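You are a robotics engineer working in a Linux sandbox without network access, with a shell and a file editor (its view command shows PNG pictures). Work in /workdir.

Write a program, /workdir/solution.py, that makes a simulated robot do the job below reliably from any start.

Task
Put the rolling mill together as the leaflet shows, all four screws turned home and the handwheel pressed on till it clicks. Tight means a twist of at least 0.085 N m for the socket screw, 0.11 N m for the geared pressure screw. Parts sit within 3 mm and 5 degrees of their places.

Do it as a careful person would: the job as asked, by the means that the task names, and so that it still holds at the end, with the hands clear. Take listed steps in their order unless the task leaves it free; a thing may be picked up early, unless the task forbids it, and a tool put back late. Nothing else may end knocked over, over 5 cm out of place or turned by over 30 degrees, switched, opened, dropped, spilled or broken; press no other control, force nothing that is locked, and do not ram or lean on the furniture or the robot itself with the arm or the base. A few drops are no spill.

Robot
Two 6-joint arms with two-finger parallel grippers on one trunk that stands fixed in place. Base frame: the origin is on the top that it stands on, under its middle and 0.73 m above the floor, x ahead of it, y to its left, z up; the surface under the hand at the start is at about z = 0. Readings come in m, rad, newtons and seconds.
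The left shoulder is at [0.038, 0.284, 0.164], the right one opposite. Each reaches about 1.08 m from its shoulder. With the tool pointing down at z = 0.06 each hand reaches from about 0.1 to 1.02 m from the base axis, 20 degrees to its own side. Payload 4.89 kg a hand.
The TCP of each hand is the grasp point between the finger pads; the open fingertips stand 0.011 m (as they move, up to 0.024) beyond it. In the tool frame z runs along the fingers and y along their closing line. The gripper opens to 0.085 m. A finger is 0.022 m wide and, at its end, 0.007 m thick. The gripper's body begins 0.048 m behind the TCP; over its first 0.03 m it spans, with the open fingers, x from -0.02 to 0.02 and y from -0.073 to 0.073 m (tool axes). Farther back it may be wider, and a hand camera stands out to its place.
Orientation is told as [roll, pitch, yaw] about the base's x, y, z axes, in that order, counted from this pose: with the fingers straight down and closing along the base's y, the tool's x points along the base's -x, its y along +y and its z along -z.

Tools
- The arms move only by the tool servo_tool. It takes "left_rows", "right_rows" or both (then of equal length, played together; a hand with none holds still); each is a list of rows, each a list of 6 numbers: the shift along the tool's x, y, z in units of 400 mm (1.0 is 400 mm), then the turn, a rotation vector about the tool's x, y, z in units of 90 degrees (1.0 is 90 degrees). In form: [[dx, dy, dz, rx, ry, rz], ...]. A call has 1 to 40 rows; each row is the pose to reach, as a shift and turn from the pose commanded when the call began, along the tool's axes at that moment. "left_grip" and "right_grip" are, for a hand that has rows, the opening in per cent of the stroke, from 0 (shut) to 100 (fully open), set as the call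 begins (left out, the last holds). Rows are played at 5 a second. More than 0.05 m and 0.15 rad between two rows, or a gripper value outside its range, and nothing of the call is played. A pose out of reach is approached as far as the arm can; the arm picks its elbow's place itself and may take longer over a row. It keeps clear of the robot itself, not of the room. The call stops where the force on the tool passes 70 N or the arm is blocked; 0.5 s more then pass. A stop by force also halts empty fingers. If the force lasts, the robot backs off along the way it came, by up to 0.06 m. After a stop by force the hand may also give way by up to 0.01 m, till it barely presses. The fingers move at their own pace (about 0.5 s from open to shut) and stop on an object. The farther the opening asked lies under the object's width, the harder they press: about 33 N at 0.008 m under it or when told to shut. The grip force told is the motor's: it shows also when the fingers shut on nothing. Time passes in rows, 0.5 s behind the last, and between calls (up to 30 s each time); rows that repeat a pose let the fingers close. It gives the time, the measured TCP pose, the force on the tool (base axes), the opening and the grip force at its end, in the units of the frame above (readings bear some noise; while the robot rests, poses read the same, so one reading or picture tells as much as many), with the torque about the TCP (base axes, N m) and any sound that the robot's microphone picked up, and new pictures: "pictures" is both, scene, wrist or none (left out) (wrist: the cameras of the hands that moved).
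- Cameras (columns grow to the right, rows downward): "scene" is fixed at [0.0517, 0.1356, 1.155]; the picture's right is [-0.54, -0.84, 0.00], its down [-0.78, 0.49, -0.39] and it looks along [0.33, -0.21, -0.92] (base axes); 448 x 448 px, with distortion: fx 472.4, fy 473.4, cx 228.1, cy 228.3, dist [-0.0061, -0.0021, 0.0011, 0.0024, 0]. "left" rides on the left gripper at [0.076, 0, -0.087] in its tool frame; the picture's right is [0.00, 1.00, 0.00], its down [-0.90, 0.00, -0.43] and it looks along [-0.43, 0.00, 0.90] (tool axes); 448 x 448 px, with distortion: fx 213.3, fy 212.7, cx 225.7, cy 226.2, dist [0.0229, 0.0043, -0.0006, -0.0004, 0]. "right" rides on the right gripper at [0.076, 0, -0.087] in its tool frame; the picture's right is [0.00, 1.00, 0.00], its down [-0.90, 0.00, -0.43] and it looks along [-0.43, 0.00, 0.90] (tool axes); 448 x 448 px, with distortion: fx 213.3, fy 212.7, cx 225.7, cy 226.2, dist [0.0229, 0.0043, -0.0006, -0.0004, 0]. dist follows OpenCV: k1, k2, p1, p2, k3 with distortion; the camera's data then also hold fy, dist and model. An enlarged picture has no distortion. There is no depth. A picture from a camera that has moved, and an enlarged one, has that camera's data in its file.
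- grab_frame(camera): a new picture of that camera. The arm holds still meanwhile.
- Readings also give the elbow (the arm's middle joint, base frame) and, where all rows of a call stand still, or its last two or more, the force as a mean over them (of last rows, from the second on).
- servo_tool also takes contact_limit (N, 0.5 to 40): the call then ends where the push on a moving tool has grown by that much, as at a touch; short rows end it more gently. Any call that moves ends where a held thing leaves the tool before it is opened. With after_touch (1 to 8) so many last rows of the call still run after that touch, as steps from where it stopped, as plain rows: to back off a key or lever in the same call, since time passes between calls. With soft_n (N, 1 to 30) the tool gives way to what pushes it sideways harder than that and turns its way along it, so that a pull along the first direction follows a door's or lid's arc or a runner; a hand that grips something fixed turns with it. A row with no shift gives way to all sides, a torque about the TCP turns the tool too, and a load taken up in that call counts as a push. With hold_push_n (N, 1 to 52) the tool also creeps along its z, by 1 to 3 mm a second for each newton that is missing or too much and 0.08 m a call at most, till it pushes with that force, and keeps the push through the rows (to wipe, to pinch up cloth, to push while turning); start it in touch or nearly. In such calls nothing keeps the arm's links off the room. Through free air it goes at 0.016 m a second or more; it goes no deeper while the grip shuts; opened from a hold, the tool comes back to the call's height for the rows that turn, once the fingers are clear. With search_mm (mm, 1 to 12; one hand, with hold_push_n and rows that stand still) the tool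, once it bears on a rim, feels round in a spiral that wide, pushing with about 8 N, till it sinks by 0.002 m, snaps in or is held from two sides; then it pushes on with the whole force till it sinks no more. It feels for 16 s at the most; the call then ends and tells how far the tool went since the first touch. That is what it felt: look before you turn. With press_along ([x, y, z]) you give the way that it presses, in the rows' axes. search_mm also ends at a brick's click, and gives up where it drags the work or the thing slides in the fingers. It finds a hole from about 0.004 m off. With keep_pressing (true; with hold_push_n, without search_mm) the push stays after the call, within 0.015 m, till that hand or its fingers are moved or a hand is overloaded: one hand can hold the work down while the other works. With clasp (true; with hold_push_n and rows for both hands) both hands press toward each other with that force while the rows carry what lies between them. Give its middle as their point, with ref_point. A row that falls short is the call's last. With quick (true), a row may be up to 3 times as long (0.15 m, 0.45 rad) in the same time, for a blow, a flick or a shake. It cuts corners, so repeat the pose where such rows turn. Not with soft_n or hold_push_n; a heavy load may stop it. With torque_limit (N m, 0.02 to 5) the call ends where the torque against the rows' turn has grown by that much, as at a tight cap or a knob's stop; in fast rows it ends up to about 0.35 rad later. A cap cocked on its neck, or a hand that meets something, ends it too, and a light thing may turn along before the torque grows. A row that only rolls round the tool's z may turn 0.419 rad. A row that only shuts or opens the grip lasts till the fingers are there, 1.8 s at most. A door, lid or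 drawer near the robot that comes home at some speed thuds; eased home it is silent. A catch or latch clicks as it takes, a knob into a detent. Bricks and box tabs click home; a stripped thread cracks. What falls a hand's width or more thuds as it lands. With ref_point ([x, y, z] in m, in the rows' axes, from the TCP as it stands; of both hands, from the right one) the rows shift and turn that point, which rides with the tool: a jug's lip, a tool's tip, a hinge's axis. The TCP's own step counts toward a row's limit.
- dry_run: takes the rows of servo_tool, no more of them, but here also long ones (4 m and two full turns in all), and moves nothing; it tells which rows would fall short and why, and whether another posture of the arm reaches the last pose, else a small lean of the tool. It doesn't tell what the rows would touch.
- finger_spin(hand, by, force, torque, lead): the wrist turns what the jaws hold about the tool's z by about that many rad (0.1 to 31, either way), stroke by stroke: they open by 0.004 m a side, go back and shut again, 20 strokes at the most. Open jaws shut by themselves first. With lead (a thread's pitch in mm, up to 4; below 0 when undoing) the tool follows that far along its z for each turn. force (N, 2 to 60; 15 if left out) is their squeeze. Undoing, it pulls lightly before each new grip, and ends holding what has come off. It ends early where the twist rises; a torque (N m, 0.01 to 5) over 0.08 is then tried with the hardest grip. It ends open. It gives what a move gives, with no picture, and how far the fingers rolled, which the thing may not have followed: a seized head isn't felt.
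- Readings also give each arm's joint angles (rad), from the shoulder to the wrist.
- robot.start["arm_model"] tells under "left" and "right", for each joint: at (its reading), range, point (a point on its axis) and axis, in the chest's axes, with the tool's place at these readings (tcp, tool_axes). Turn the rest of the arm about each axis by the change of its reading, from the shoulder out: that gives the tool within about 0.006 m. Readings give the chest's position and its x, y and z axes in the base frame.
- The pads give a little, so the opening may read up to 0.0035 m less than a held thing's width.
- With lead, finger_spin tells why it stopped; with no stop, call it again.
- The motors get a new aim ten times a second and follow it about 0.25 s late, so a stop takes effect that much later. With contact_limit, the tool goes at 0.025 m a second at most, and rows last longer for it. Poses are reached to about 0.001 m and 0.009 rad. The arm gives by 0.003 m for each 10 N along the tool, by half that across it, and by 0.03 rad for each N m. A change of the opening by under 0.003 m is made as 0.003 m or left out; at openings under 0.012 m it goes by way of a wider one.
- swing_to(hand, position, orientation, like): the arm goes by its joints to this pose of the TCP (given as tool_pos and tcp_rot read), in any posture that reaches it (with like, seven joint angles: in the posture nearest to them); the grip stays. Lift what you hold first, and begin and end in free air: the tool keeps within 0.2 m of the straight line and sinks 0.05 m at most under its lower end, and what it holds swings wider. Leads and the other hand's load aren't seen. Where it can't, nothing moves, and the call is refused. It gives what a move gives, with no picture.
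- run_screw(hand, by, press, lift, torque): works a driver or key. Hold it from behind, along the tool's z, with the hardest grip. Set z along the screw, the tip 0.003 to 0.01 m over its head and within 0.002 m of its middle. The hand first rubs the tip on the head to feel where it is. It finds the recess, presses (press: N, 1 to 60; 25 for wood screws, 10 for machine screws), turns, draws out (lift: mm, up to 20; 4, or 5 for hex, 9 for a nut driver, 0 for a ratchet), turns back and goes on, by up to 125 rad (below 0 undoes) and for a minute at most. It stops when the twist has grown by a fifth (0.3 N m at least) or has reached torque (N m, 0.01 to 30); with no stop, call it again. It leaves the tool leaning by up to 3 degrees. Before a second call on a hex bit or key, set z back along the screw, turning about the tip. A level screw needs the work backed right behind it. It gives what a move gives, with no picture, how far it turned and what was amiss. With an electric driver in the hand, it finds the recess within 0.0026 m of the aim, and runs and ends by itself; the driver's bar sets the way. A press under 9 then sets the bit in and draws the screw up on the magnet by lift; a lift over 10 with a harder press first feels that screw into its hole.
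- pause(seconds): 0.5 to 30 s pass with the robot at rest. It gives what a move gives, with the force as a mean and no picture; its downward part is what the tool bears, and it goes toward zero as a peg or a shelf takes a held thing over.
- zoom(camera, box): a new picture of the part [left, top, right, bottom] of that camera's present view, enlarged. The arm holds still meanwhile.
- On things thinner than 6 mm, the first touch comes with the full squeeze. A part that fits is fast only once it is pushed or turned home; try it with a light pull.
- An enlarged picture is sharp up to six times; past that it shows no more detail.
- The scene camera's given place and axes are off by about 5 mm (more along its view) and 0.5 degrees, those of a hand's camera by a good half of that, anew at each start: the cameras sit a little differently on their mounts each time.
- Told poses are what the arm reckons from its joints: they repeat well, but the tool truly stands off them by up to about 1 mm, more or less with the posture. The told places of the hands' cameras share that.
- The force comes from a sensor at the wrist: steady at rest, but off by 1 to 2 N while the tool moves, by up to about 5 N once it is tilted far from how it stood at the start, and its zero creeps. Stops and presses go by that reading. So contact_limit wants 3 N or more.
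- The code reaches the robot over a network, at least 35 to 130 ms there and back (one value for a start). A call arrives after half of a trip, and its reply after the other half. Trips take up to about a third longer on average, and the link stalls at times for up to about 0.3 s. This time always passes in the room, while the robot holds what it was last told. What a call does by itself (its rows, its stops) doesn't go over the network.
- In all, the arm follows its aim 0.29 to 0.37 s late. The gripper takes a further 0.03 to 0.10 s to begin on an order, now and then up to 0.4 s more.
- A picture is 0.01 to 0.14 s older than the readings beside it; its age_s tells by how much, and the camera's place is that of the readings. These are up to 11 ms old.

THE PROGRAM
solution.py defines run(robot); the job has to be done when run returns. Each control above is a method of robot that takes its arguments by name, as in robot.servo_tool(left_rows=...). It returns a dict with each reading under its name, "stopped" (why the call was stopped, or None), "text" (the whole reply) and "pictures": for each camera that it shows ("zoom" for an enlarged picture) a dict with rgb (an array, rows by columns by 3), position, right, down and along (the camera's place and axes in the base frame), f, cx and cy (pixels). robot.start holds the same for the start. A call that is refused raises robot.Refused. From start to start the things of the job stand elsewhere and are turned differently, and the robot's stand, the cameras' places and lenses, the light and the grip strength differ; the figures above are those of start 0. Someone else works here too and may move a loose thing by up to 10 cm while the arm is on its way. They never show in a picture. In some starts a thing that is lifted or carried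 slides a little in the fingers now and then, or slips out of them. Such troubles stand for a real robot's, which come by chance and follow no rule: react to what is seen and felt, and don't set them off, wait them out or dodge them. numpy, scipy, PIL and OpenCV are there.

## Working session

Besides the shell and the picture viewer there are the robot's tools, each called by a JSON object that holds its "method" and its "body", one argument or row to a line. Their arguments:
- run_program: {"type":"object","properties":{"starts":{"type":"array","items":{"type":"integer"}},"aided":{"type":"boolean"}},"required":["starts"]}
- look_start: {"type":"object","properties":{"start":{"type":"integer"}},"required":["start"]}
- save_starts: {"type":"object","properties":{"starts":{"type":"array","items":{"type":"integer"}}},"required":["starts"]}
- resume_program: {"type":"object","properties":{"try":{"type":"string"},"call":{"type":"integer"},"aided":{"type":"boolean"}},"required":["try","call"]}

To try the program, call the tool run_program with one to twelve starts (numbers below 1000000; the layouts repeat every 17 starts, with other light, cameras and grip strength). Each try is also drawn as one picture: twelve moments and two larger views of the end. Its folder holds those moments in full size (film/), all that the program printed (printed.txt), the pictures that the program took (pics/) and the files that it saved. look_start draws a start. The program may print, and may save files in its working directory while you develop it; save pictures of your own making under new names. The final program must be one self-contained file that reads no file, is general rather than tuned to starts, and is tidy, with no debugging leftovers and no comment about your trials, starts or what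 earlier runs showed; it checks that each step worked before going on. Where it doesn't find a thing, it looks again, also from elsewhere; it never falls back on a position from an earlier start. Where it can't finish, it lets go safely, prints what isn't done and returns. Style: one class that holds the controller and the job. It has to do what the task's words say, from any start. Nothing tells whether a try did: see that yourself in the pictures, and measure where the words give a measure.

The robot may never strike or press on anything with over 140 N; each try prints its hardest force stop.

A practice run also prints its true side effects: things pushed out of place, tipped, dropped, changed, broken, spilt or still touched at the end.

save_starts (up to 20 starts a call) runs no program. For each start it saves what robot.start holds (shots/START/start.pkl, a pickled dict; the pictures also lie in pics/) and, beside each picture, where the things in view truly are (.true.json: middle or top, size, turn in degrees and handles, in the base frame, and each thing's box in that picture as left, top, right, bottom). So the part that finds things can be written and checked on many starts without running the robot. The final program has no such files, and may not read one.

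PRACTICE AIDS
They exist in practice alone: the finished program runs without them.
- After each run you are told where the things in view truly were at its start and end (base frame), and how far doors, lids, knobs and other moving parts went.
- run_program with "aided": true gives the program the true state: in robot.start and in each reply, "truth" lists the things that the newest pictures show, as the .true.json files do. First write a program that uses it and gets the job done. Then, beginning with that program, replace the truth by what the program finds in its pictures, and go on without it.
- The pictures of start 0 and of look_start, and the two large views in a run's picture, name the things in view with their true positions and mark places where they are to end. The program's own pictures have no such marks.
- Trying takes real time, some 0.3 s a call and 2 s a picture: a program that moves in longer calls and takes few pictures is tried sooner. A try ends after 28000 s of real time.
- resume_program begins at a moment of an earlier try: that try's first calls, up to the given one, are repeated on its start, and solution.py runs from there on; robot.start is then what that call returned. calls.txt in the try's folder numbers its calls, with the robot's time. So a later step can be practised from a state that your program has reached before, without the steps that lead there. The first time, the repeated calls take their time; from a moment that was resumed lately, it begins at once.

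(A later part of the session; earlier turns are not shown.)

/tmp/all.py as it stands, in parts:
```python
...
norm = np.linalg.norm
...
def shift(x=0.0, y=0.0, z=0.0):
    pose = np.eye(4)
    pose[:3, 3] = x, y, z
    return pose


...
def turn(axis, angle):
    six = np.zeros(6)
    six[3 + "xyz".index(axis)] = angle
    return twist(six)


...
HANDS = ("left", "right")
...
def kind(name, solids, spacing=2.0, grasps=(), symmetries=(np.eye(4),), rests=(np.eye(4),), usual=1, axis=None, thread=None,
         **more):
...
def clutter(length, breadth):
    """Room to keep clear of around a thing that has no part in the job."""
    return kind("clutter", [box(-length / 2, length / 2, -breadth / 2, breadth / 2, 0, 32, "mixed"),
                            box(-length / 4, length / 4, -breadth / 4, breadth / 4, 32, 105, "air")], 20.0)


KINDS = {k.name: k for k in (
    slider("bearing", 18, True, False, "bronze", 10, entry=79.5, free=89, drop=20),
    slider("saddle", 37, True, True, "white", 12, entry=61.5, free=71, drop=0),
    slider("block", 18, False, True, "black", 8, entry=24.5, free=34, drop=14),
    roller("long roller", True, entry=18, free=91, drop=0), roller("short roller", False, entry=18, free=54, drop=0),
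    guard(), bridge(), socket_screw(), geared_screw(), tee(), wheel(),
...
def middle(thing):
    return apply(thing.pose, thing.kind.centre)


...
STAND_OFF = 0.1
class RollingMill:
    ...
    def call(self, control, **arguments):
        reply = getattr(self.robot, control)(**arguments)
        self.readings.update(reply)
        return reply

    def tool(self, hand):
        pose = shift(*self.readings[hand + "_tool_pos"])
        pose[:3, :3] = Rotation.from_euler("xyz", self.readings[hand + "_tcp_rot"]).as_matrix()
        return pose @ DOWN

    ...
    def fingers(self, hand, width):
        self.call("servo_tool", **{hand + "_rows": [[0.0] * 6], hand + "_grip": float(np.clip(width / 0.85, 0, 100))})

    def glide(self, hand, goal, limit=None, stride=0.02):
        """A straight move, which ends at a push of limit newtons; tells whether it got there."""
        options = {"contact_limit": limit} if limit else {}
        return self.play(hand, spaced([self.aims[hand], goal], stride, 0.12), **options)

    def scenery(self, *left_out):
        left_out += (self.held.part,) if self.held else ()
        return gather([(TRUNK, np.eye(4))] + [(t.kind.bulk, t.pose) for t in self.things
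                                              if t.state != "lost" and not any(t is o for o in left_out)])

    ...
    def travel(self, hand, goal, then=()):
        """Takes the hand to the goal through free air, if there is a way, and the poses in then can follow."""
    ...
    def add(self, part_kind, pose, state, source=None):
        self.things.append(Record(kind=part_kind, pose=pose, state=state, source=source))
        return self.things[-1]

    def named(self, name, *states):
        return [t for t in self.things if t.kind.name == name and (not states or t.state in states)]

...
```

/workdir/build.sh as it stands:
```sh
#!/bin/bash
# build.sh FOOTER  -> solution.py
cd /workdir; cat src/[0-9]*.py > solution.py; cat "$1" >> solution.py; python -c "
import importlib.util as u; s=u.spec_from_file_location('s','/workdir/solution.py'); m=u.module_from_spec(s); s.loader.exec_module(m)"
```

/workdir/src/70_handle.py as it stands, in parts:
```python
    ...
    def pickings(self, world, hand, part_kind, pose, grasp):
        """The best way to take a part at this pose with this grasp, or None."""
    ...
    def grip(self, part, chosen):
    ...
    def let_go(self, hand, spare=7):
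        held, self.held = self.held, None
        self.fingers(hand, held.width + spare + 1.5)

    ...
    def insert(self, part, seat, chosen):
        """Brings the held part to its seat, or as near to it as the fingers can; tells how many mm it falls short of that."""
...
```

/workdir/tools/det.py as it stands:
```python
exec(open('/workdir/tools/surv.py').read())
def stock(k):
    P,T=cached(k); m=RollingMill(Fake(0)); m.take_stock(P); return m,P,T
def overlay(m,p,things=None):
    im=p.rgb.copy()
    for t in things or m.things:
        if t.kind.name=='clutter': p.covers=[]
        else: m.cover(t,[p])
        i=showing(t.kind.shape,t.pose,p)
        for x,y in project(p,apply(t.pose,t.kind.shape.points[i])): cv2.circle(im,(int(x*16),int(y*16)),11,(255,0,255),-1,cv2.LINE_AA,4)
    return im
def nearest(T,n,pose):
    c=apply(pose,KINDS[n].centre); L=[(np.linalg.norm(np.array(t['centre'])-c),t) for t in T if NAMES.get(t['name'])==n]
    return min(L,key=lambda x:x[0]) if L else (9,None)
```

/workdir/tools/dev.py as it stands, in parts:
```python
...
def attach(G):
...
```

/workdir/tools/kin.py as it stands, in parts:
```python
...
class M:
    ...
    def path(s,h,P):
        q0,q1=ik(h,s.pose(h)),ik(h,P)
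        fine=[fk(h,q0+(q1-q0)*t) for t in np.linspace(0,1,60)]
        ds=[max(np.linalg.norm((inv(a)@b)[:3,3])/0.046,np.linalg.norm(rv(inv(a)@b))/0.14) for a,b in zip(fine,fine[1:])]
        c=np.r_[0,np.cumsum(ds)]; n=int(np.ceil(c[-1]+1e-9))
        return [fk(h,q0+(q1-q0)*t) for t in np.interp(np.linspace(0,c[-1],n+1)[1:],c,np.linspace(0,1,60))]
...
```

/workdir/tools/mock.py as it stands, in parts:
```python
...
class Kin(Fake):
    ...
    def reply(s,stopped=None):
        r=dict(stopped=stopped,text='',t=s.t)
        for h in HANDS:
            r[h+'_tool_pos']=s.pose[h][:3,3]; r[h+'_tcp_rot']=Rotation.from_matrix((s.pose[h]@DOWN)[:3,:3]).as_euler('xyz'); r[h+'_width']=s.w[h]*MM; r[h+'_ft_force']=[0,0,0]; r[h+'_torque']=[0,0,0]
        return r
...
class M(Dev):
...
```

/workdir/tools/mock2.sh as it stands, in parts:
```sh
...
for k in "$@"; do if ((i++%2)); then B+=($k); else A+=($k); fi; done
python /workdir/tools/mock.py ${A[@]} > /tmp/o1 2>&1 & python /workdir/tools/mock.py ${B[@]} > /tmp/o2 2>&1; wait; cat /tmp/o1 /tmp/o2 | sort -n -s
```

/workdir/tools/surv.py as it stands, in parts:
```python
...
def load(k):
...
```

```bash
cd /workdir && python - <<'E'
import json,glob
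for t in json.load(open(sorted(glob.glob('shots/3/pics/*scene*.true.json'))[0]))['things']:
    print(t)
E
```

```text
{'name': 'bronze bearing', 'centre': [0.406, 0.19, 0.009], 'size': [0.031, 0.034, 0.018], 'yaw': 77.0, 'tilt': 0, 'foot_top_z': [0.0, 0.018], 'box': [99, 173, 116, 190]}
{'name': 'bronze bearing', 'centre': [0.675, 0.253, 0.009], 'size': [0.031, 0.034, 0.018], 'yaw': 77.0, 'tilt': 0, 'foot_top_z': [0.0, 0.018], 'box': [75, 76, 90, 93]}
{'name': 'white nylon saddle', 'centre': [0.626, 0.195, 0.019], 'size': [0.031, 0.034, 0.037], 'yaw': -97.0, 'tilt': 0, 'foot_top_z': [0.0, 0.037], 'box': [96, 89, 114, 109]}
{'name': 'white nylon saddle', 'centre': [0.467, 0.158, 0.019], 'size': [0.031, 0.034, 0.037], 'yaw': 60.0, 'tilt': 0, 'foot_top_z': [0.0, 0.037], 'box': [109, 145, 129, 167]}
{'name': 'black pressure block', 'centre': [0.501, -0.088, 0.009], 'size': [0.031, 0.034, 0.018], 'yaw': 0.0, 'tilt': 0, 'foot_top_z': [0.0, 0.018], 'box': [212, 132, 227, 147]}
{'name': 'black pressure block', 'centre': [0.317, 0.111, 0.009], 'size': [0.031, 0.034, 0.018], 'yaw': 166.0, 'tilt': 0, 'foot_top_z': [0.0, 0.018], 'box': [131, 207, 149, 223]}
{'name': 'long roller', 'centre': [0.145, 0.075, 0.031], 'size': [0.036, 0.036, 0.164], 'yaw': 156.0, 'tilt': 90, 'foot_top_z': [0.011, 0.051], 'box': [118, 264, 190, 299]}
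{'name': 'short roller', 'centre': [0.215, 0.056, 0.031], 'size': [0.036, 0.036, 0.143], 'yaw': 156.0, 'tilt': 90, 'foot_top_z': [0.011, 0.051], 'box': [131, 235, 193, 267]}
{'name': 'red gear guard', 'centre': [0.326, 0.217, 0.059], 'size': [0.026, 0.054, 0.118], 'yaw': -8.0, 'tilt': 0, 'foot_top_z': [0.0, 0.118], 'box': [71, 193, 109, 221]}
{'name': 'blue bridge', 'centre': [0.233, -0.194, 0.02], 'size': [0.112, 0.072, 0.04], 'yaw': 57.0, 'tilt': 0, 'foot_top_z': [0.0, 0.04], 'box': [242, 218, 299, 268]}
{'name': 'geared tee handle', 'centre': [0.318, -0.402, 0.027], 'size': [0.07, 0.045, 0.042], 'yaw': -132.0, 'tilt': 0, 'foot_top_z': [0.006, 0.048], 'box': [345, 189, 371, 213]}
{'name': 'socket screw', 'centre': [0.126, -0.23, 0.004], 'size': [0.01, 0.01, 0.026], 'yaw': -119.0, 'tilt': 83, 'foot_top_z': [-0.004, 0.011], 'box': [284, 283, 294, 292]}
{'name': 'geared pressure screw', 'centre': [0.399, -0.469, 0.021], 'size': [0.045, 0.045, 0.042], 'yaw': -5.0, 'tilt': 0, 'foot_top_z': [0.0, 0.042], 'box': [370, 156, 392, 176]}
{'name': 'geared pressure screw', 'centre': [0.445, -0.334, 0.027], 'size': [0.045, 0.045, 0.042], 'yaw': 41.0, 'tilt': 0, 'foot_top_z': [0.006, 0.048], 'box': [312, 140, 334, 160]}
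{'name': 'black handwheel', 'centre': [0.481, -0.28, 0.053], 'size': [0.094, 0.094, 0.02], 'yaw': 0.0, 'tilt': 90, 'foot_top_z': [0.004, 0.102], 'box': [295, 115, 307, 156]}
{'name': 'yellow hex key', 'centre': [0.477, -0.425, 0.064], 'size': [0.056, 0.016, 0.111], 'yaw': -90.0, 'tilt': 0, 'foot_top_z': [0.008, 0.119], 'box': [354, 117, 380, 136]}
```

```bash
cd /workdir && ls /tmp/st*.pkl /tmp/sv*.pkl | tr '\n' ' '; cat tools/dettest.py | head -60; cat tools/mock.py | head -70
```

```text
/tmp/st0.pkl /tmp/st1.pkl /tmp/st10.pkl /tmp/st11.pkl /tmp/st12.pkl /tmp/st13.pkl /tmp/st14.pkl /tmp/st15.pkl /tmp/st16.pkl /tmp/st2.pkl /tmp/st3.pkl /tmp/st4.pkl /tmp/st5.pkl /tmp/st6.pkl /tmp/st7.pkl /tmp/st8.pkl /tmp/st9.pkl /tmp/sv0.pkl /tmp/sv1.pkl /tmp/sv10.pkl /tmp/sv11.pkl /tmp/sv12.pkl /tmp/sv13.pkl /tmp/sv14.pkl /tmp/sv15.pkl /tmp/sv16.pkl /tmp/sv2.pkl /tmp/sv3.pkl /tmp/sv4.pkl /tmp/sv5.pkl /tmp/sv6.pkl /tmp/sv7.pkl /tmp/sv8.pkl /tmp/sv9.pkl exec(open('/workdir/tools/det.py').read())
F=RollingMill.find
def find(m,kd,P,c,**how):
    f=F(m,kd,P,c,**how); s=''; n=kd.name
    for i,(sc,p) in enumerate(f[:c+1]):
        d,t=nearest(T,n,p)
        if 'roller' in n: d=min(d,nearest(T,'long roller',p)[0])
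        if i<c:
            s+=' %.0f'%(sc*100)+('' if d<0.01 or t is None else '!%.0f'%(d*1000))
            if n in('board','wheel','frame') and abs(heading(p))>1: s+='FLIP'
        else: s+='(%.0f)'%(sc*100)
    if len(f)<c: s+=' MISSING'
    out.append(n[:3]+s); return f
RollingMill.find=find
for k in sys.argv[1:]:
    k=int(k); P,T=cached(k); m=RollingMill(Fake(0)); t0=time.time(); out=[]; m.take_stock(P)
    d=nearest(T,'long roller',m.thing('long roller').pose)[0]
    print(k,'%.0fs'%(time.time()-t0),' '.join(out),'LONG!'*int(d>0.02),'clut',sum(t.kind.name=='clutter' for t in m.things),flush=True)
    for i,p in enumerate(P): Image.fromarray(overlay(m,p)).save(f'/tmp/ov{k}_{i}.jpg',quality=92)
    pickle.dump(([(t.kind.name if t.kind.name!='clutter' else tuple(t.kind.bulk.halves[0,:2]*2000),t.pose,t.state) for t in m.things],m.wall,m.bare,m.outline),open(f'/tmp/st{k}.pkl','wb'))
_n=__name__; __name__='x'; exec(open('/workdir/tools/plantest.py').read())
import traceback
class Kin(Fake):
    def __init__(s,k):
        super().__init__(k); s.pose={h:PARKING[h][0] for h in HANDS}; s.w={h:85.0 for h in HANDS}; s.thing=0; s.t=0; s.strokes=0
    def reply(s,stopped=None):
        r=dict(stopped=stopped,text='',t=s.t)
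        for h in HANDS:
            r[h+'_tool_pos']=s.pose[h][:3,3]; r[h+'_tcp_rot']=Rotation.from_matrix((s.pose[h]@DOWN)[:3,:3]).as_euler('xyz'); r[h+'_width']=s.w[h]*MM; r[h+'_ft_force']=[0,0,0]; r[h+'_torque']=[0,0,0]
        return r
    def servo_tool(s,**kw):
        stop=None
        for h in HANDS:
            if h+'_rows' in kw:
                R=np.array([[0]*6]+kw[h+'_rows'])*ROW_UNITS; assert len(R)<=41; s.t+=0.2*len(R)+0.5
                for a,b in zip(R,R[1:]):
                    d=untwist(inv(twist(a))@twist(b)); assert norm(d[:3])<0.0501 and (norm(d[3:])<0.1501 or (norm(d[:5])<1e-4 and abs(d[5])<0.419)),d
                s.pose[h]=s.pose[h]@twist(R[-1])
                if h+'_grip' in kw: s.w[h]=kw[h+'_grip']*0.85 or s.thing
        if 'torque_limit' in kw:
            s.strokes+=1; stop='torque' if s.strokes>2 else None
        return s.reply(stop)
    def zoom(s,camera,box):
        P=s.pose[camera]@s.mount[camera]
        return dict(pictures=dict(zoom=dict(rgb=np.zeros((448,448,3),np.uint8),position=P[:3,3],right=P[:3,0],down=P[:3,1],along=P[:3,2],f=500.,cx=224.,cy=224.)))
class M(Dev):
    def match(s,thing,pics,*a,**k): s.cover(thing,pics); return thing.pose,0.7
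    def calibrate(s,hand): s.cameras[hand].frame=s.frame.pose
    def grip(s,part,c): s.robot._r.thing=c.grasp.width; s.tags+=c.hand[0]+'*'*bool(c.put); return super().grip(part,c)
    def drive(s,part): s.robot._r.thing=part.kind.thread.width; s.robot._r.strokes=0; return super().drive(part)
    def report(s,e): s.tags+=f'<{e}>'; raise KeyError
for k in map(int,sys.argv[1:]):
    m0,T=scene(k); os.makedirs(f'/tmp/off/{k}',exist_ok=True); os.chdir(f'/tmp/off/{k}'); r=Kin(k); m=M(r); r.mount={h:m.cameras[h].mount for h in HANDS}
    m.readings.update(r.reply()); m.aims=dict(r.pose); out=[]; t0=time.time()
    for a in('things','frame','wall','bare','outline'): setattr(m,a,getattr(m0,a))
    for name,seat in LEAFLET_ORDER:
        m.tags=''; m.log('STEP',name)
        try: m.step(name,seat)
        except KeyError:
            p=m.held.part if m.held else (m.named(name,'loose') or [None])[0]; m.held=None
            if p: m.tags+=str((middle(p)*1000).round().astype(int).tolist()); p.state,p.seat='mounted',seat; m.set_frame(m.frame.pose)
        out.append(name[:3]+':'+m.tags)
    m.withdraw(); print(k,'%.0fs'%(time.time()-t0),'t%.0f'%r.t,' '.join(out),flush=True)
```

```bash
cd /workdir && mkdir -p data && cp /tmp/st*.pkl data/ && cat > foot/carry.py <<'E'


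def run(robot):
    import sys, pickle, traceback
    sys.path.insert(0, '/workdir/tools')
    import dev
    m = dev.attach(globals())(robot); m.verbose = False
    pts = np.array([t['centre'] for t in robot.start['truth']])
    def load(k): return pickle.load(open(f'/workdir/data/st{k}.pkl', 'rb'))
    k = min(range(17), key=lambda k: np.median([norm(np.array([p[:2, 3] for _, p, _ in load(k)[0]]) - c[:2], axis=1).min() for c in pts]))
    things, m.wall, m.bare, m.outline = load(k)
    for n, pose, state in things:
        m.add(KINDS[n] if isinstance(n, str) else clutter(*n), pose, state)
    m.frame = m.named('frame')[0]
    def truth(hand, part):
        r = m.call('grab_frame', camera=hand)
        ts = [t for t in r['truth'] if part.kind.name.split()[0] in t['name']]
        return min(ts, key=lambda t: norm(np.array(t['centre']) - middle(part))) if ts else None
    out = []
    parts = [p for n in ('saddle', 'guard', 'bridge', 'bearing', 'block') for p in m.named(n) if 0.2 < middle(p)[0] < 0.56]
    try:
        for part in parts[:5]:
            hand = HANDS[int(middle(part)[1] < -0.05)]
            g = [g for g in part.kind.grasps if g.mounts][0]
            for rep in range(2):
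                pick = m.pickings(m.scenery(part), hand, part.kind, part.pose, g)
                if not pick or not m.travel(hand, pick.tool @ shift(z=-STAND_OFF), [pick.tool]): break
                m.fingers(hand, pick.opening)
                t = truth(hand, part)
                if not t or t['tilt'] > 3 or norm(np.array(t['centre']) - middle(part)) > 0.03: out.append('?'); break
                part.pose = shift(*t['centre']) @ turn('z', np.radians(t['yaw'] + 90)) @ shift(*-part.kind.centre)
                pick = m.pickings(m.scenery(part), hand, part.kind, part.pose, g)
                if not pick: break
                s = part.kind.name[:3]; m.glide(hand, pick.tool @ shift(z=-0.05))
                try:
                    m.grip(part, pick)
                    top = shift(z=0.17) @ pick.tool; far = shift(*(np.array([0.36, top[1, 3], top[2, 3]]) - top[:3, 3])) @ shift(y=-0.12 * np.sign(top[1, 3])) @ top
                    far = shift(*0.13 * (far - top)[:3, 3] / norm((far - top)[:3, 3])) @ top
                    for leg, goal in enumerate((top, far, top, shift(z=0.01) @ pick.tool)):
                        m.glide(hand, goal, stride=0.035)
                    t = truth(hand, part); d = (np.array(t['centre']) - middle(part)) * 1000
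                    out.append(s + (':%.0f,%.0f,%.0f,t%.0f' % (*d, t['tilt']) if norm(d) > 2.5 or t['tilt'] > 2 else ''))
                    m.glide(hand, shift(z=-0.001) @ pick.tool, 4); m.let_go(hand, 14); part.pose = shift(*t['centre'][:2], middle(part)[2]) @ shift(*-middle(part)) @ part.pose
                    m.glide(hand, pick.tool @ shift(z=-STAND_OFF))
                except RuntimeError as e:
                    d = (m.tool(hand) - pick.tool)[:3, 3] * 1000
                    m.aims[hand] = m.tool(hand); m.glide(hand, shift(z=0.2) @ pick.tool); m.fingers(hand, 80); t = truth(hand, part)
                    out.append(s + ':DROP(%.0f,%.0f)' % (d[2], norm(d[:2])) + ('t%.0f' % t['tilt'] if t else '') + ('' if 'slipped' in str(e) else 'miss'))
                    if not t or t['tilt'] > 3: break
                    part.pose = shift(*t['centre']) @ turn('z', np.radians(t['yaw'] + 90)) @ shift(*-part.kind.centre)
    except Exception as e:
        traceback.print_exc(file=m.logf); out.append(str(e)[:40])
    print(' '.join(out))
E
./build.sh foot/carry.py
```

```text
(no output)
```

{"method": "run_program", "body": {
  "starts": [18,19,20,21,23,24,26,28],
  "aided": true
}}

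```text
start 18: the program ran to its end; ended at 11 s after 7 calls; force stops 0; side effects: none; picture: runs/027_start18/film.png
truly, at the start (base frame, m): bronze bearing middle [0.481, -0.404, 0.009], turned -176.0 degrees; bronze bearing middle [0.467, -0.323, 0.009], turned 108.0 degrees; white nylon saddle middle [0.452, -0.197, 0.019], turned 108.0 degrees; white nylon saddle middle [0.695, -0.239, 0.019], turned -116.0 degrees; black pressure block middle [0.273, -0.42, 0.009], turned -162.0 degrees; black pressure block middle [0.162, -0.53, 0.009], turned -102.0 degrees; long roller middle [0.198, -0.24, 0.031], turned 154.0 degrees; short roller middle [0.268, -0.262, 0.031], turned 154.0 degrees; red gear guard middle [0.468, -0.547, 0.059], turned -170.0 degrees; blue bridge middle [0.303, -0.654, 0.034], turned -117.0 degrees; geared tee handle middle [0.416, -0.877, 0.025], turned -180.0 degrees; socket screw middle [0.458, -0.609, 0.008], turned 44.0 degrees; socket screw middle [0.198, -0.85, 0.004], turned -103.0 degrees; geared pressure screw middle [0.165, -0.641, 0.021], turned -103.0 degrees; geared pressure screw middle [0.24, -0.537, 0.021], turned 149.0 degrees; black handwheel middle [0.481, -0.68, 0.053], turned 0.0 degrees
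truly, at the end (base frame, m): bronze bearing middle [0.481, -0.404, 0.009], turned -176.0 degrees; bronze bearing middle [0.467, -0.323, 0.009], turned 108.0 degrees; white nylon saddle middle [0.452, -0.197, 0.019], turned 108.0 degrees; white nylon saddle middle [0.695, -0.239, 0.019], turned -116.0 degrees; black pressure block middle [0.273, -0.42, 0.009], turned -162.0 degrees; black pressure block middle [0.162, -0.53, 0.009], turned -102.0 degrees; long roller middle [0.198, -0.24, 0.031], turned 154.0 degrees; short roller middle [0.268, -0.262, 0.031], turned 154.0 degrees; red gear guard middle [0.468, -0.547, 0.059], turned -170.0 degrees; blue bridge middle [0.303, -0.654, 0.034], turned -117.0 degrees; geared pressure screw middle [0.165, -0.641, 0.021], turned -103.0 degrees; geared pressure screw middle [0.24, -0.537, 0.021], turned 149.0 degrees; black handwheel middle [0.481, -0.68, 0.053], turned 0.0 degrees; scrap tray middle [0.308, -0.058, 0.012], turned -90.0 degrees; roller rest middle [0.23, -0.255, 0.016], turned -116.0 degrees; pearl thumb nut middle [0.298, 0.08, 0.121], turned -90.0 degrees
'right_ft_force'

start 19: the program ran to its end; ended at 8 s after 6 calls; force stops 0; side effects: none; picture: runs/027_start19/film.png
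truly, at the start (base frame, m): bronze bearing middle [0.35, 0.136, 0.009], turned 71.0 degrees; bronze bearing middle [0.52, 0.185, 0.009], turned -20.0 degrees; white nylon saddle middle [0.649, 0.26, 0.019], turned -137.0 degrees; white nylon saddle middle [0.507, -0.083, 0.019], turned -18.0 degrees; black pressure block middle [0.419, 0.144, 0.009], turned -98.0 degrees; black pressure block middle [0.511, 0.053, 0.009], turned -84.0 degrees; long roller middle [0.193, 0.145, 0.031], turned -172.0 degrees; short roller middle [0.262, 0.166, 0.031], turned -172.0 degrees; red gear guard middle [0.393, 0.24, 0.059], turned -74.0 degrees; blue bridge middle [0.154, -0.246, 0.023], turned -118.0 degrees; geared tee handle middle [0.308, -0.433, 0.027], turned -171.0 degrees; socket screw middle [0.36, -0.286, 0.01], turned -45.0 degrees; socket screw middle [0.189, -0.112, 0.004], turned 171.0 degrees; geared pressure screw middle [0.269, -0.096, 0.021], turned 11.0 degrees; geared pressure screw middle [0.439, 0.039, 0.021], turned 103.0 degrees; black handwheel middle [0.435, -0.27, 0.053], turned -4.0 degrees
truly, at the end (base frame, m): bronze bearing middle [0.35, 0.136, 0.009], turned 71.0 degrees; bronze bearing middle [0.52, 0.185, 0.009], turned -20.0 degrees; white nylon saddle middle [0.649, 0.26, 0.019], turned -137.0 degrees; white nylon saddle middle [0.507, -0.083, 0.019], turned -18.0 degrees; black pressure block middle [0.419, 0.144, 0.009], turned -98.0 degrees; black pressure block middle [0.511, 0.053, 0.009], turned -84.0 degrees; long roller middle [0.193, 0.145, 0.031], turned -172.0 degrees; short roller middle [0.262, 0.166, 0.031], turned -172.0 degrees; red gear guard middle [0.393, 0.24, 0.059], turned -74.0 degrees; blue bridge middle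 [0.154, -0.246, 0.023], turned -118.0 degrees; geared tee handle middle [0.308, -0.433, 0.027], turned -171.0 degrees; socket screw middle [0.189, -0.112, 0.004], turned 171.0 degrees; geared pressure screw middle [0.269, -0.096, 0.021], turned 11.0 degrees; geared pressure screw middle [0.439, 0.039, 0.021], turned 103.0 degrees; black handwheel middle [0.435, -0.27, 0.053], turned -4.0 degrees; rolling mill leaflet middle [0.647, -0.112, 0.133], turned -89.0 degrees
'right_ft_force'

start 20: the program ran to its end; ended at 7 s after 6 calls; force stops 0; side effects: none; picture: runs/027_start20/film.png
truly, at the start (base frame, m): bronze bearing middle [0.406, 0.19, 0.009], turned 77.0 degrees; bronze bearing middle [0.675, 0.253, 0.009], turned 77.0 degrees; white nylon saddle middle [0.626, 0.195, 0.019], turned -97.0 degrees; white nylon saddle middle [0.467, 0.158, 0.019], turned 60.0 degrees; black pressure block middle [0.501, -0.088, 0.009], turned 0.0 degrees; black pressure block middle [0.317, 0.111, 0.009], turned 166.0 degrees; long roller middle [0.145, 0.075, 0.031], turned 156.0 degrees; short roller middle [0.215, 0.056, 0.031], turned 156.0 degrees; red gear guard middle [0.326, 0.217, 0.059], turned -8.0 degrees; blue bridge middle [0.233, -0.194, 0.02], turned 57.0 degrees; geared tee handle middle [0.318, -0.402, 0.027], turned -132.0 degrees; socket screw middle [0.126, -0.23, 0.004], turned -119.0 degrees; geared pressure screw middle [0.399, -0.469, 0.021], turned -5.0 degrees; geared pressure screw middle [0.445, -0.334, 0.027], turned 41.0 degrees; black handwheel middle [0.481, -0.28, 0.053], turned 0.0 degrees; yellow hex key middle [0.477, -0.425, 0.064], turned -90.0 degrees
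truly, at the end (base frame, m): bronze bearing middle [0.406, 0.19, 0.009], turned 77.0 degrees; bronze bearing middle [0.675, 0.253, 0.009], turned 77.0 degrees; white nylon saddle middle [0.626, 0.195, 0.019], turned -97.0 degrees; white nylon saddle middle [0.467, 0.158, 0.019], turned 60.0 degrees; black pressure block middle [0.501, -0.088, 0.009], turned 0.0 degrees; black pressure block middle [0.317, 0.111, 0.009], turned 166.0 degrees; long roller middle [0.145, 0.075, 0.031], turned 156.0 degrees; short roller middle [0.215, 0.056, 0.031], turned 156.0 degrees; red gear guard middle [0.326, 0.217, 0.059], turned -8.0 degrees; blue bridge middle [0.233, -0.194, 0.02], turned 57.0 degrees; geared tee handle middle [0.318, -0.402, 0.027], turned -132.0 degrees; socket screw middle [0.139, -0.279, 0.004], turned 88.0 degrees; socket screw middle [0.126, -0.23, 0.004], turned -119.0 degrees; geared pressure screw middle [0.399, -0.469, 0.021], turned -5.0 degrees; geared pressure screw middle [0.445, -0.334, 0.027], turned 41.0 degrees; black handwheel middle [0.481, -0.28, 0.053], turned 0.0 degrees
'right_ft_force'

start 21: the program ran to its end; ended at 6 s after 6 calls; force stops 0; side effects: none; picture: runs/027_start21/film.png
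truly, at the start (base frame, m): bronze bearing middle [0.466, 0.149, 0.009], turned -58.0 degrees; bronze bearing middle [0.571, -0.056, 0.009], turned -153.0 degrees; white nylon saddle middle [0.073, -0.062, 0.019], turned -111.0 degrees; white nylon saddle middle [0.489, 0.027, 0.019], turned -42.0 degrees; black pressure block middle [0.644, -0.042, 0.009], turned 2.0 degrees; black pressure block middle [0.579, 0.023, 0.009], turned -91.0 degrees; long roller middle [0.306, -0.037, 0.031], turned -174.0 degrees; short roller middle [0.377, -0.019, 0.031], turned -174.0 degrees; red gear guard middle [0.487, -0.178, 0.059], turned 101.0 degrees; blue bridge middle [0.224, -0.237, 0.02], turned -17.0 degrees; geared tee handle middle [0.114, -0.542, 0.021], turned 180.0 degrees; socket screw middle [0.514, -0.408, 0.01], turned -73.0 degrees; socket screw middle [0.486, -0.402, 0.007], turned 67.0 degrees; geared pressure screw middle [0.235, -0.382, 0.021], turned -101.0 degrees; geared pressure screw middle [0.459, -0.556, 0.027], turned 108.0 degrees; black handwheel middle [0.481, -0.48, 0.053], turned 0.0 degrees
truly, at the end (base frame, m): bronze bearing middle [0.466, 0.149, 0.009], turned -58.0 degrees; bronze bearing middle [0.571, -0.056, 0.009], turned -153.0 degrees; white nylon saddle middle [0.073, -0.062, 0.019], turned -111.0 degrees; white nylon saddle middle [0.489, 0.027, 0.019], turned -42.0 degrees; black pressure block middle [0.644, -0.042, 0.009], turned 2.0 degrees; black pressure block middle [0.579, 0.023, 0.009], turned -91.0 degrees; long roller middle [0.306, -0.037, 0.031], turned -174.0 degrees; short roller middle [0.377, -0.019, 0.031], turned -174.0 degrees; red gear guard middle [0.487, -0.178, 0.059], turned 101.0 degrees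; blue bridge middle [0.224, -0.237, 0.02], turned -17.0 degrees; geared tee handle middle [0.114, -0.542, 0.021], turned 180.0 degrees; socket screw middle [0.514, -0.408, 0.01], turned -73.0 degrees; socket screw middle [0.486, -0.402, 0.007], turned 67.0 degrees; geared pressure screw middle [0.235, -0.382, 0.021], turned -101.0 degrees; geared pressure screw middle [0.459, -0.556, 0.027], turned 108.0 degrees; black handwheel middle [0.481, -0.48, 0.053], turned 0.0 degrees
'right_ft_force'

start 23: the program ran to its end; ended at 11 s after 7 calls; force stops 0; side effects: none; picture: runs/027_start23/film.png
truly, at the start (base frame, m): bronze bearing middle [0.39, -0.127, 0.009], turned -31.0 degrees; bronze bearing middle [0.544, -0.046, 0.009], turned -16.0 degrees; white nylon saddle middle [0.623, -0.13, 0.019], turned -134.0 degrees; white nylon saddle middle [0.509, -0.265, 0.019], turned 17.0 degrees; black pressure block middle [0.241, -0.436, 0.009], turned -138.0 degrees; long roller middle [0.223, -0.146, 0.031], turned 174.0 degrees; short roller middle [0.295, -0.143, 0.031], turned 174.0 degrees; red gear guard middle [0.451, -0.196, 0.059], turned -129.0 degrees; blue bridge middle [0.18, -0.622, 0.02], turned -154.0 degrees; geared tee handle middle [0.332, -0.756, 0.027], turned -126.0 degrees; socket screw middle [0.187, -0.394, 0.004], turned 153.0 degrees; socket screw middle [0.282, -0.634, 0.01], turned -112.0 degrees; geared pressure screw middle [0.195, -0.742, 0.021], turned -75.0 degrees; geared pressure screw middle [0.475, -0.507, 0.027], turned -64.0 degrees; black handwheel middle [0.481, -0.58, 0.053], turned 0.0 degrees; yellow hex key middle [0.479, -0.726, 0.064], turned -90.0 degrees
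truly, at the end (base frame, m): bronze bearing middle [0.39, -0.127, 0.009], turned -31.0 degrees; bronze bearing middle [0.544, -0.046, 0.009], turned -16.0 degrees; white nylon saddle middle [0.623, -0.13, 0.019], turned -134.0 degrees; white nylon saddle middle [0.509, -0.265, 0.019], turned 17.0 degrees; black pressure block middle [0.241, -0.436, 0.009], turned -138.0 degrees; black pressure block middle [0.207, -0.297, 0.009], turned 5.0 degrees; long roller middle [0.223, -0.146, 0.031], turned 174.0 degrees; short roller middle [0.295, -0.143, 0.031], turned 174.0 degrees; red gear guard middle [0.451, -0.196, 0.059], turned -129.0 degrees; blue bridge middle [0.18, -0.622, 0.02], turned -154.0 degrees; geared tee handle middle [0.332, -0.756, 0.027], turned -126.0 degrees; socket screw middle [0.187, -0.394, 0.004], turned 153.0 degrees; socket screw middle [0.282, -0.634, 0.01], turned -112.0 degrees; geared pressure screw middle [0.195, -0.742, 0.021], turned -75.0 degrees; geared pressure screw middle [0.475, -0.507, 0.027], turned -64.0 degrees; black handwheel middle [0.481, -0.58, 0.053], turned 0.0 degrees
'right_ft_force'

start 24: the program ran to its end; ended at 7 s after 6 calls; force stops 0; side effects: none; picture: runs/027_start24/film.png
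truly, at the start (base frame, m): bronze bearing middle [0.461, 0.126, 0.009], turned 15.0 degrees; bronze bearing middle [0.547, 0.246, 0.009], turned -6.0 degrees; white nylon saddle middle [0.431, 0.351, 0.019], turned -98.0 degrees; white nylon saddle middle [0.627, 0.116, 0.019], turned -63.0 degrees; black pressure block middle [0.098, 0.064, 0.009], turned -161.0 degrees; long roller middle [0.305, 0.147, 0.031], turned -168.0 degrees; short roller middle [0.374, 0.173, 0.031], turned -168.0 degrees; red gear guard middle [0.615, 0.253, 0.059], turned 61.0 degrees; blue bridge middle [0.474, -0.149, 0.029], turned 169.0 degrees; geared tee handle middle [0.392, -0.458, 0.027], turned 127.0 degrees; socket screw middle [0.181, -0.378, 0.004], turned -128.0 degrees; socket screw middle [0.473, -0.317, 0.01], turned -38.0 degrees; geared pressure screw middle [0.346, -0.282, 0.027], turned 143.0 degrees; black handwheel middle [0.481, -0.28, 0.053], turned 0.0 degrees; yellow hex key middle [0.479, -0.426, 0.064], turned -90.0 degrees; rolling mill leaflet middle [0.649, -0.167, 0.133], turned -91.0 degrees
truly, at the end (base frame, m): bronze bearing middle [0.461, 0.126, 0.009], turned 15.0 degrees; bronze bearing middle [0.547, 0.246, 0.009], turned -6.0 degrees; white nylon saddle middle [0.431, 0.351, 0.019], turned -98.0 degrees; white nylon saddle middle [0.627, 0.116, 0.019], turned -63.0 degrees; long roller middle [0.305, 0.147, 0.031], turned -168.0 degrees; short roller middle [0.374, 0.173, 0.031], turned -168.0 degrees; red gear guard middle [0.615, 0.253, 0.059], turned 61.0 degrees; blue bridge middle [0.474, -0.149, 0.029], turned 169.0 degrees; geared tee handle middle [0.392, -0.458, 0.027], turned 127.0 degrees; socket screw middle [0.181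, -0.378, 0.004], turned -128.0 degrees; socket screw middle [0.473, -0.317, 0.01], turned -38.0 degrees; geared pressure screw middle [0.08, -0.164, 0.021], turned -122.0 degrees; geared pressure screw middle [0.346, -0.282, 0.027], turned 143.0 degrees; black handwheel middle [0.481, -0.28, 0.053], turned 0.0 degrees; pearl thumb nut middle [0.298, 0.48, 0.121], turned -90.0 degrees; scrap tray middle [0.308, 0.342, 0.012], turned -90.0 degrees
'right_ft_force'

start 26: the program ran to its end; ended at 8 s after 6 calls; force stops 0; side effects: none; picture: runs/027_start26/film.png
truly, at the start (base frame, m): bronze bearing middle [0.503, 0.216, 0.009], turned 0.0 degrees; bronze bearing middle [0.198, 0.268, 0.009], turned -17.0 degrees; white nylon saddle middle [0.5, 0.128, 0.019], turned 0.0 degrees; white nylon saddle middle [0.566, 0.173, 0.019], turned 16.0 degrees; black pressure block middle [0.435, 0.114, 0.009], turned -132.0 degrees; black pressure block middle [0.486, 0.044, 0.009], turned 117.0 degrees; long roller middle [0.276, 0.147, 0.031], turned 178.0 degrees; short roller middle [0.348, 0.156, 0.031], turned 178.0 degrees; red gear guard middle [0.677, 0.189, 0.059], turned 124.0 degrees; blue bridge middle [0.267, -0.058, 0.026], turned 126.0 degrees; geared tee handle middle [0.475, -0.149, 0.021], turned 29.0 degrees; socket screw middle [0.433, -0.443, 0.01], turned -169.0 degrees; socket screw middle [0.427, -0.319, 0.01], turned 54.0 degrees; geared pressure screw middle [0.165, -0.249, 0.021], turned 114.0 degrees; geared pressure screw middle [0.361, -0.442, 0.027], turned -155.0 degrees; black handwheel middle [0.481, -0.28, 0.053], turned 0.0 degrees
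truly, at the end (base frame, m): bronze bearing middle [0.503, 0.216, 0.009], turned 0.0 degrees; bronze bearing middle [0.198, 0.268, 0.009], turned -17.0 degrees; white nylon saddle middle [0.5, 0.128, 0.019], turned 0.0 degrees; white nylon saddle middle [0.566, 0.173, 0.019], turned 16.0 degrees; black pressure block middle [0.435, 0.114, 0.009], turned -132.0 degrees; black pressure block middle [0.486, 0.044, 0.009], turned 117.0 degrees; long roller middle [0.276, 0.147, 0.031], turned 178.0 degrees; short roller middle [0.348, 0.156, 0.031], turned 178.0 degrees; red gear guard middle [0.677, 0.189, 0.059], turned 124.0 degrees; blue bridge middle [0.267, -0.058, 0.026], turned 126.0 degrees; geared tee handle middle [0.475, -0.149, 0.021], turned 29.0 degrees; socket screw middle [0.433, -0.443, 0.01], turned -169.0 degrees; socket screw middle [0.427, -0.319, 0.01], turned 54.0 degrees; geared pressure screw middle [0.361, -0.442, 0.027], turned -155.0 degrees; black handwheel middle [0.481, -0.28, 0.053], turned 0.0 degrees; roller rest middle [0.311, 0.147, 0.016], turned -92.0 degrees
'right_ft_force'

start 28: the program ran to its end; ended at 7 s after 6 calls; force stops 0; side effects: none; picture: runs/027_start28/film.png
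truly, at the start (base frame, m): bronze bearing middle [0.583, 0.199, 0.009], turned 162.0 degrees; bronze bearing middle [0.462, 0.108, 0.009], turned 167.0 degrees; white nylon saddle middle [0.394, 0.026, 0.019], turned 48.0 degrees; white nylon saddle middle [0.434, 0.19, 0.019], turned 42.0 degrees; black pressure block middle [0.221, -0.108, 0.009], turned 29.0 degrees; black pressure block middle [0.482, 0.275, 0.009], turned 105.0 degrees; long roller middle [0.17, 0.112, 0.031], turned 147.0 degrees; short roller middle [0.237, 0.082, 0.031], turned 147.0 degrees; red gear guard middle [0.652, 0.149, 0.059], turned -11.0 degrees; blue bridge middle [0.254, -0.384, 0.029], turned -148.0 degrees; geared tee handle middle [0.315, -0.53, 0.025], turned 175.0 degrees; socket screw middle [0.293, -0.048, 0.004], turned 158.0 degrees; socket screw middle [0.446, -0.229, 0.004], turned 15.0 degrees; geared pressure screw middle [0.183, -0.193, 0.021], turned 99.0 degrees; geared pressure screw middle [0.489, -0.172, 0.021], turned -104.0 degrees; black handwheel middle [0.481, -0.33, 0.053], turned 0.0 degrees
truly, at the end (base frame, m): bronze bearing middle [0.583, 0.199, 0.009], turned 162.0 degrees; bronze bearing middle [0.462, 0.108, 0.009], turned 167.0 degrees; white nylon saddle middle [0.394, 0.026, 0.019], turned 48.0 degrees; white nylon saddle middle [0.434, 0.19, 0.019], turned 42.0 degrees; black pressure block middle [0.221, -0.108, 0.009], turned 29.0 degrees; black pressure block middle [0.482, 0.275, 0.009], turned 105.0 degrees; long roller middle [0.17, 0.112, 0.031], turned 147.0 degrees; short roller middle [0.237, 0.082, 0.031], turned 147.0 degrees; red gear guard middle [0.652, 0.149, 0.059], turned -11.0 degrees; blue bridge middle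 [0.254, -0.384, 0.029], turned -148.0 degrees; geared tee handle middle [0.315, -0.53, 0.025], turned 175.0 degrees; socket screw middle [0.293, -0.048, 0.004], turned 158.0 degrees; socket screw middle [0.446, -0.229, 0.004], turned 15.0 degrees; geared pressure screw middle [0.183, -0.193, 0.021], turned 99.0 degrees; geared pressure screw middle [0.489, -0.172, 0.021], turned -104.0 degrees; black handwheel middle [0.481, -0.33, 0.053], turned 0.0 degrees
'right_ft_force'
```

```bash
cd /workdir && sed -i "s/r = m.call('grab_frame', camera=hand)/r = m.robot.grab_frame(camera=hand)/" foot/carry.py && ./build.sh foot/carry.py && cat > /tmp/t.py <<'E'
import sys,json,glob
src=open('/workdir/tools/mock.py').read().split("class M(Dev)")[0]
exec(src); exec(open('/workdir/foot/carry.py').read())
for k in (1,3):
    r=Kin(k); T=json.load(open(sorted(glob.glob(f'/workdir/shots/{k}/pics/*scene*.true.json'))[0]))['things']
    r.start=dict(r.start,truth=T); r.start.update(r.reply()); r.grab_frame=lambda camera: dict(truth=T); r.thing=31; os.chdir('/tmp/off')
    run(r); print(r.t)
E
python /tmp/t.py
```

```text
sad:-0,0,-10,t0 sad:-0,0,-10,t0 gua:DROP(100,0)t0miss gua:DROP(100,0)t0miss bea:0,0,-10,t0 bea:0,0,-10,t0 bea:0,0,-10,t0 bea:0,0,-10,t0
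153.90000000000015
sad:0,-0,-10,t0 sad:0,-0,-10,t0 gua:DROP(100,0)t0miss gua:DROP(100,0)t0miss bea:0,-0,-10,t0 bea:0,-0,-10,t0 blo:0,-0,-10,t0 blo:0,0,-10,t0
152.7000000000001
```

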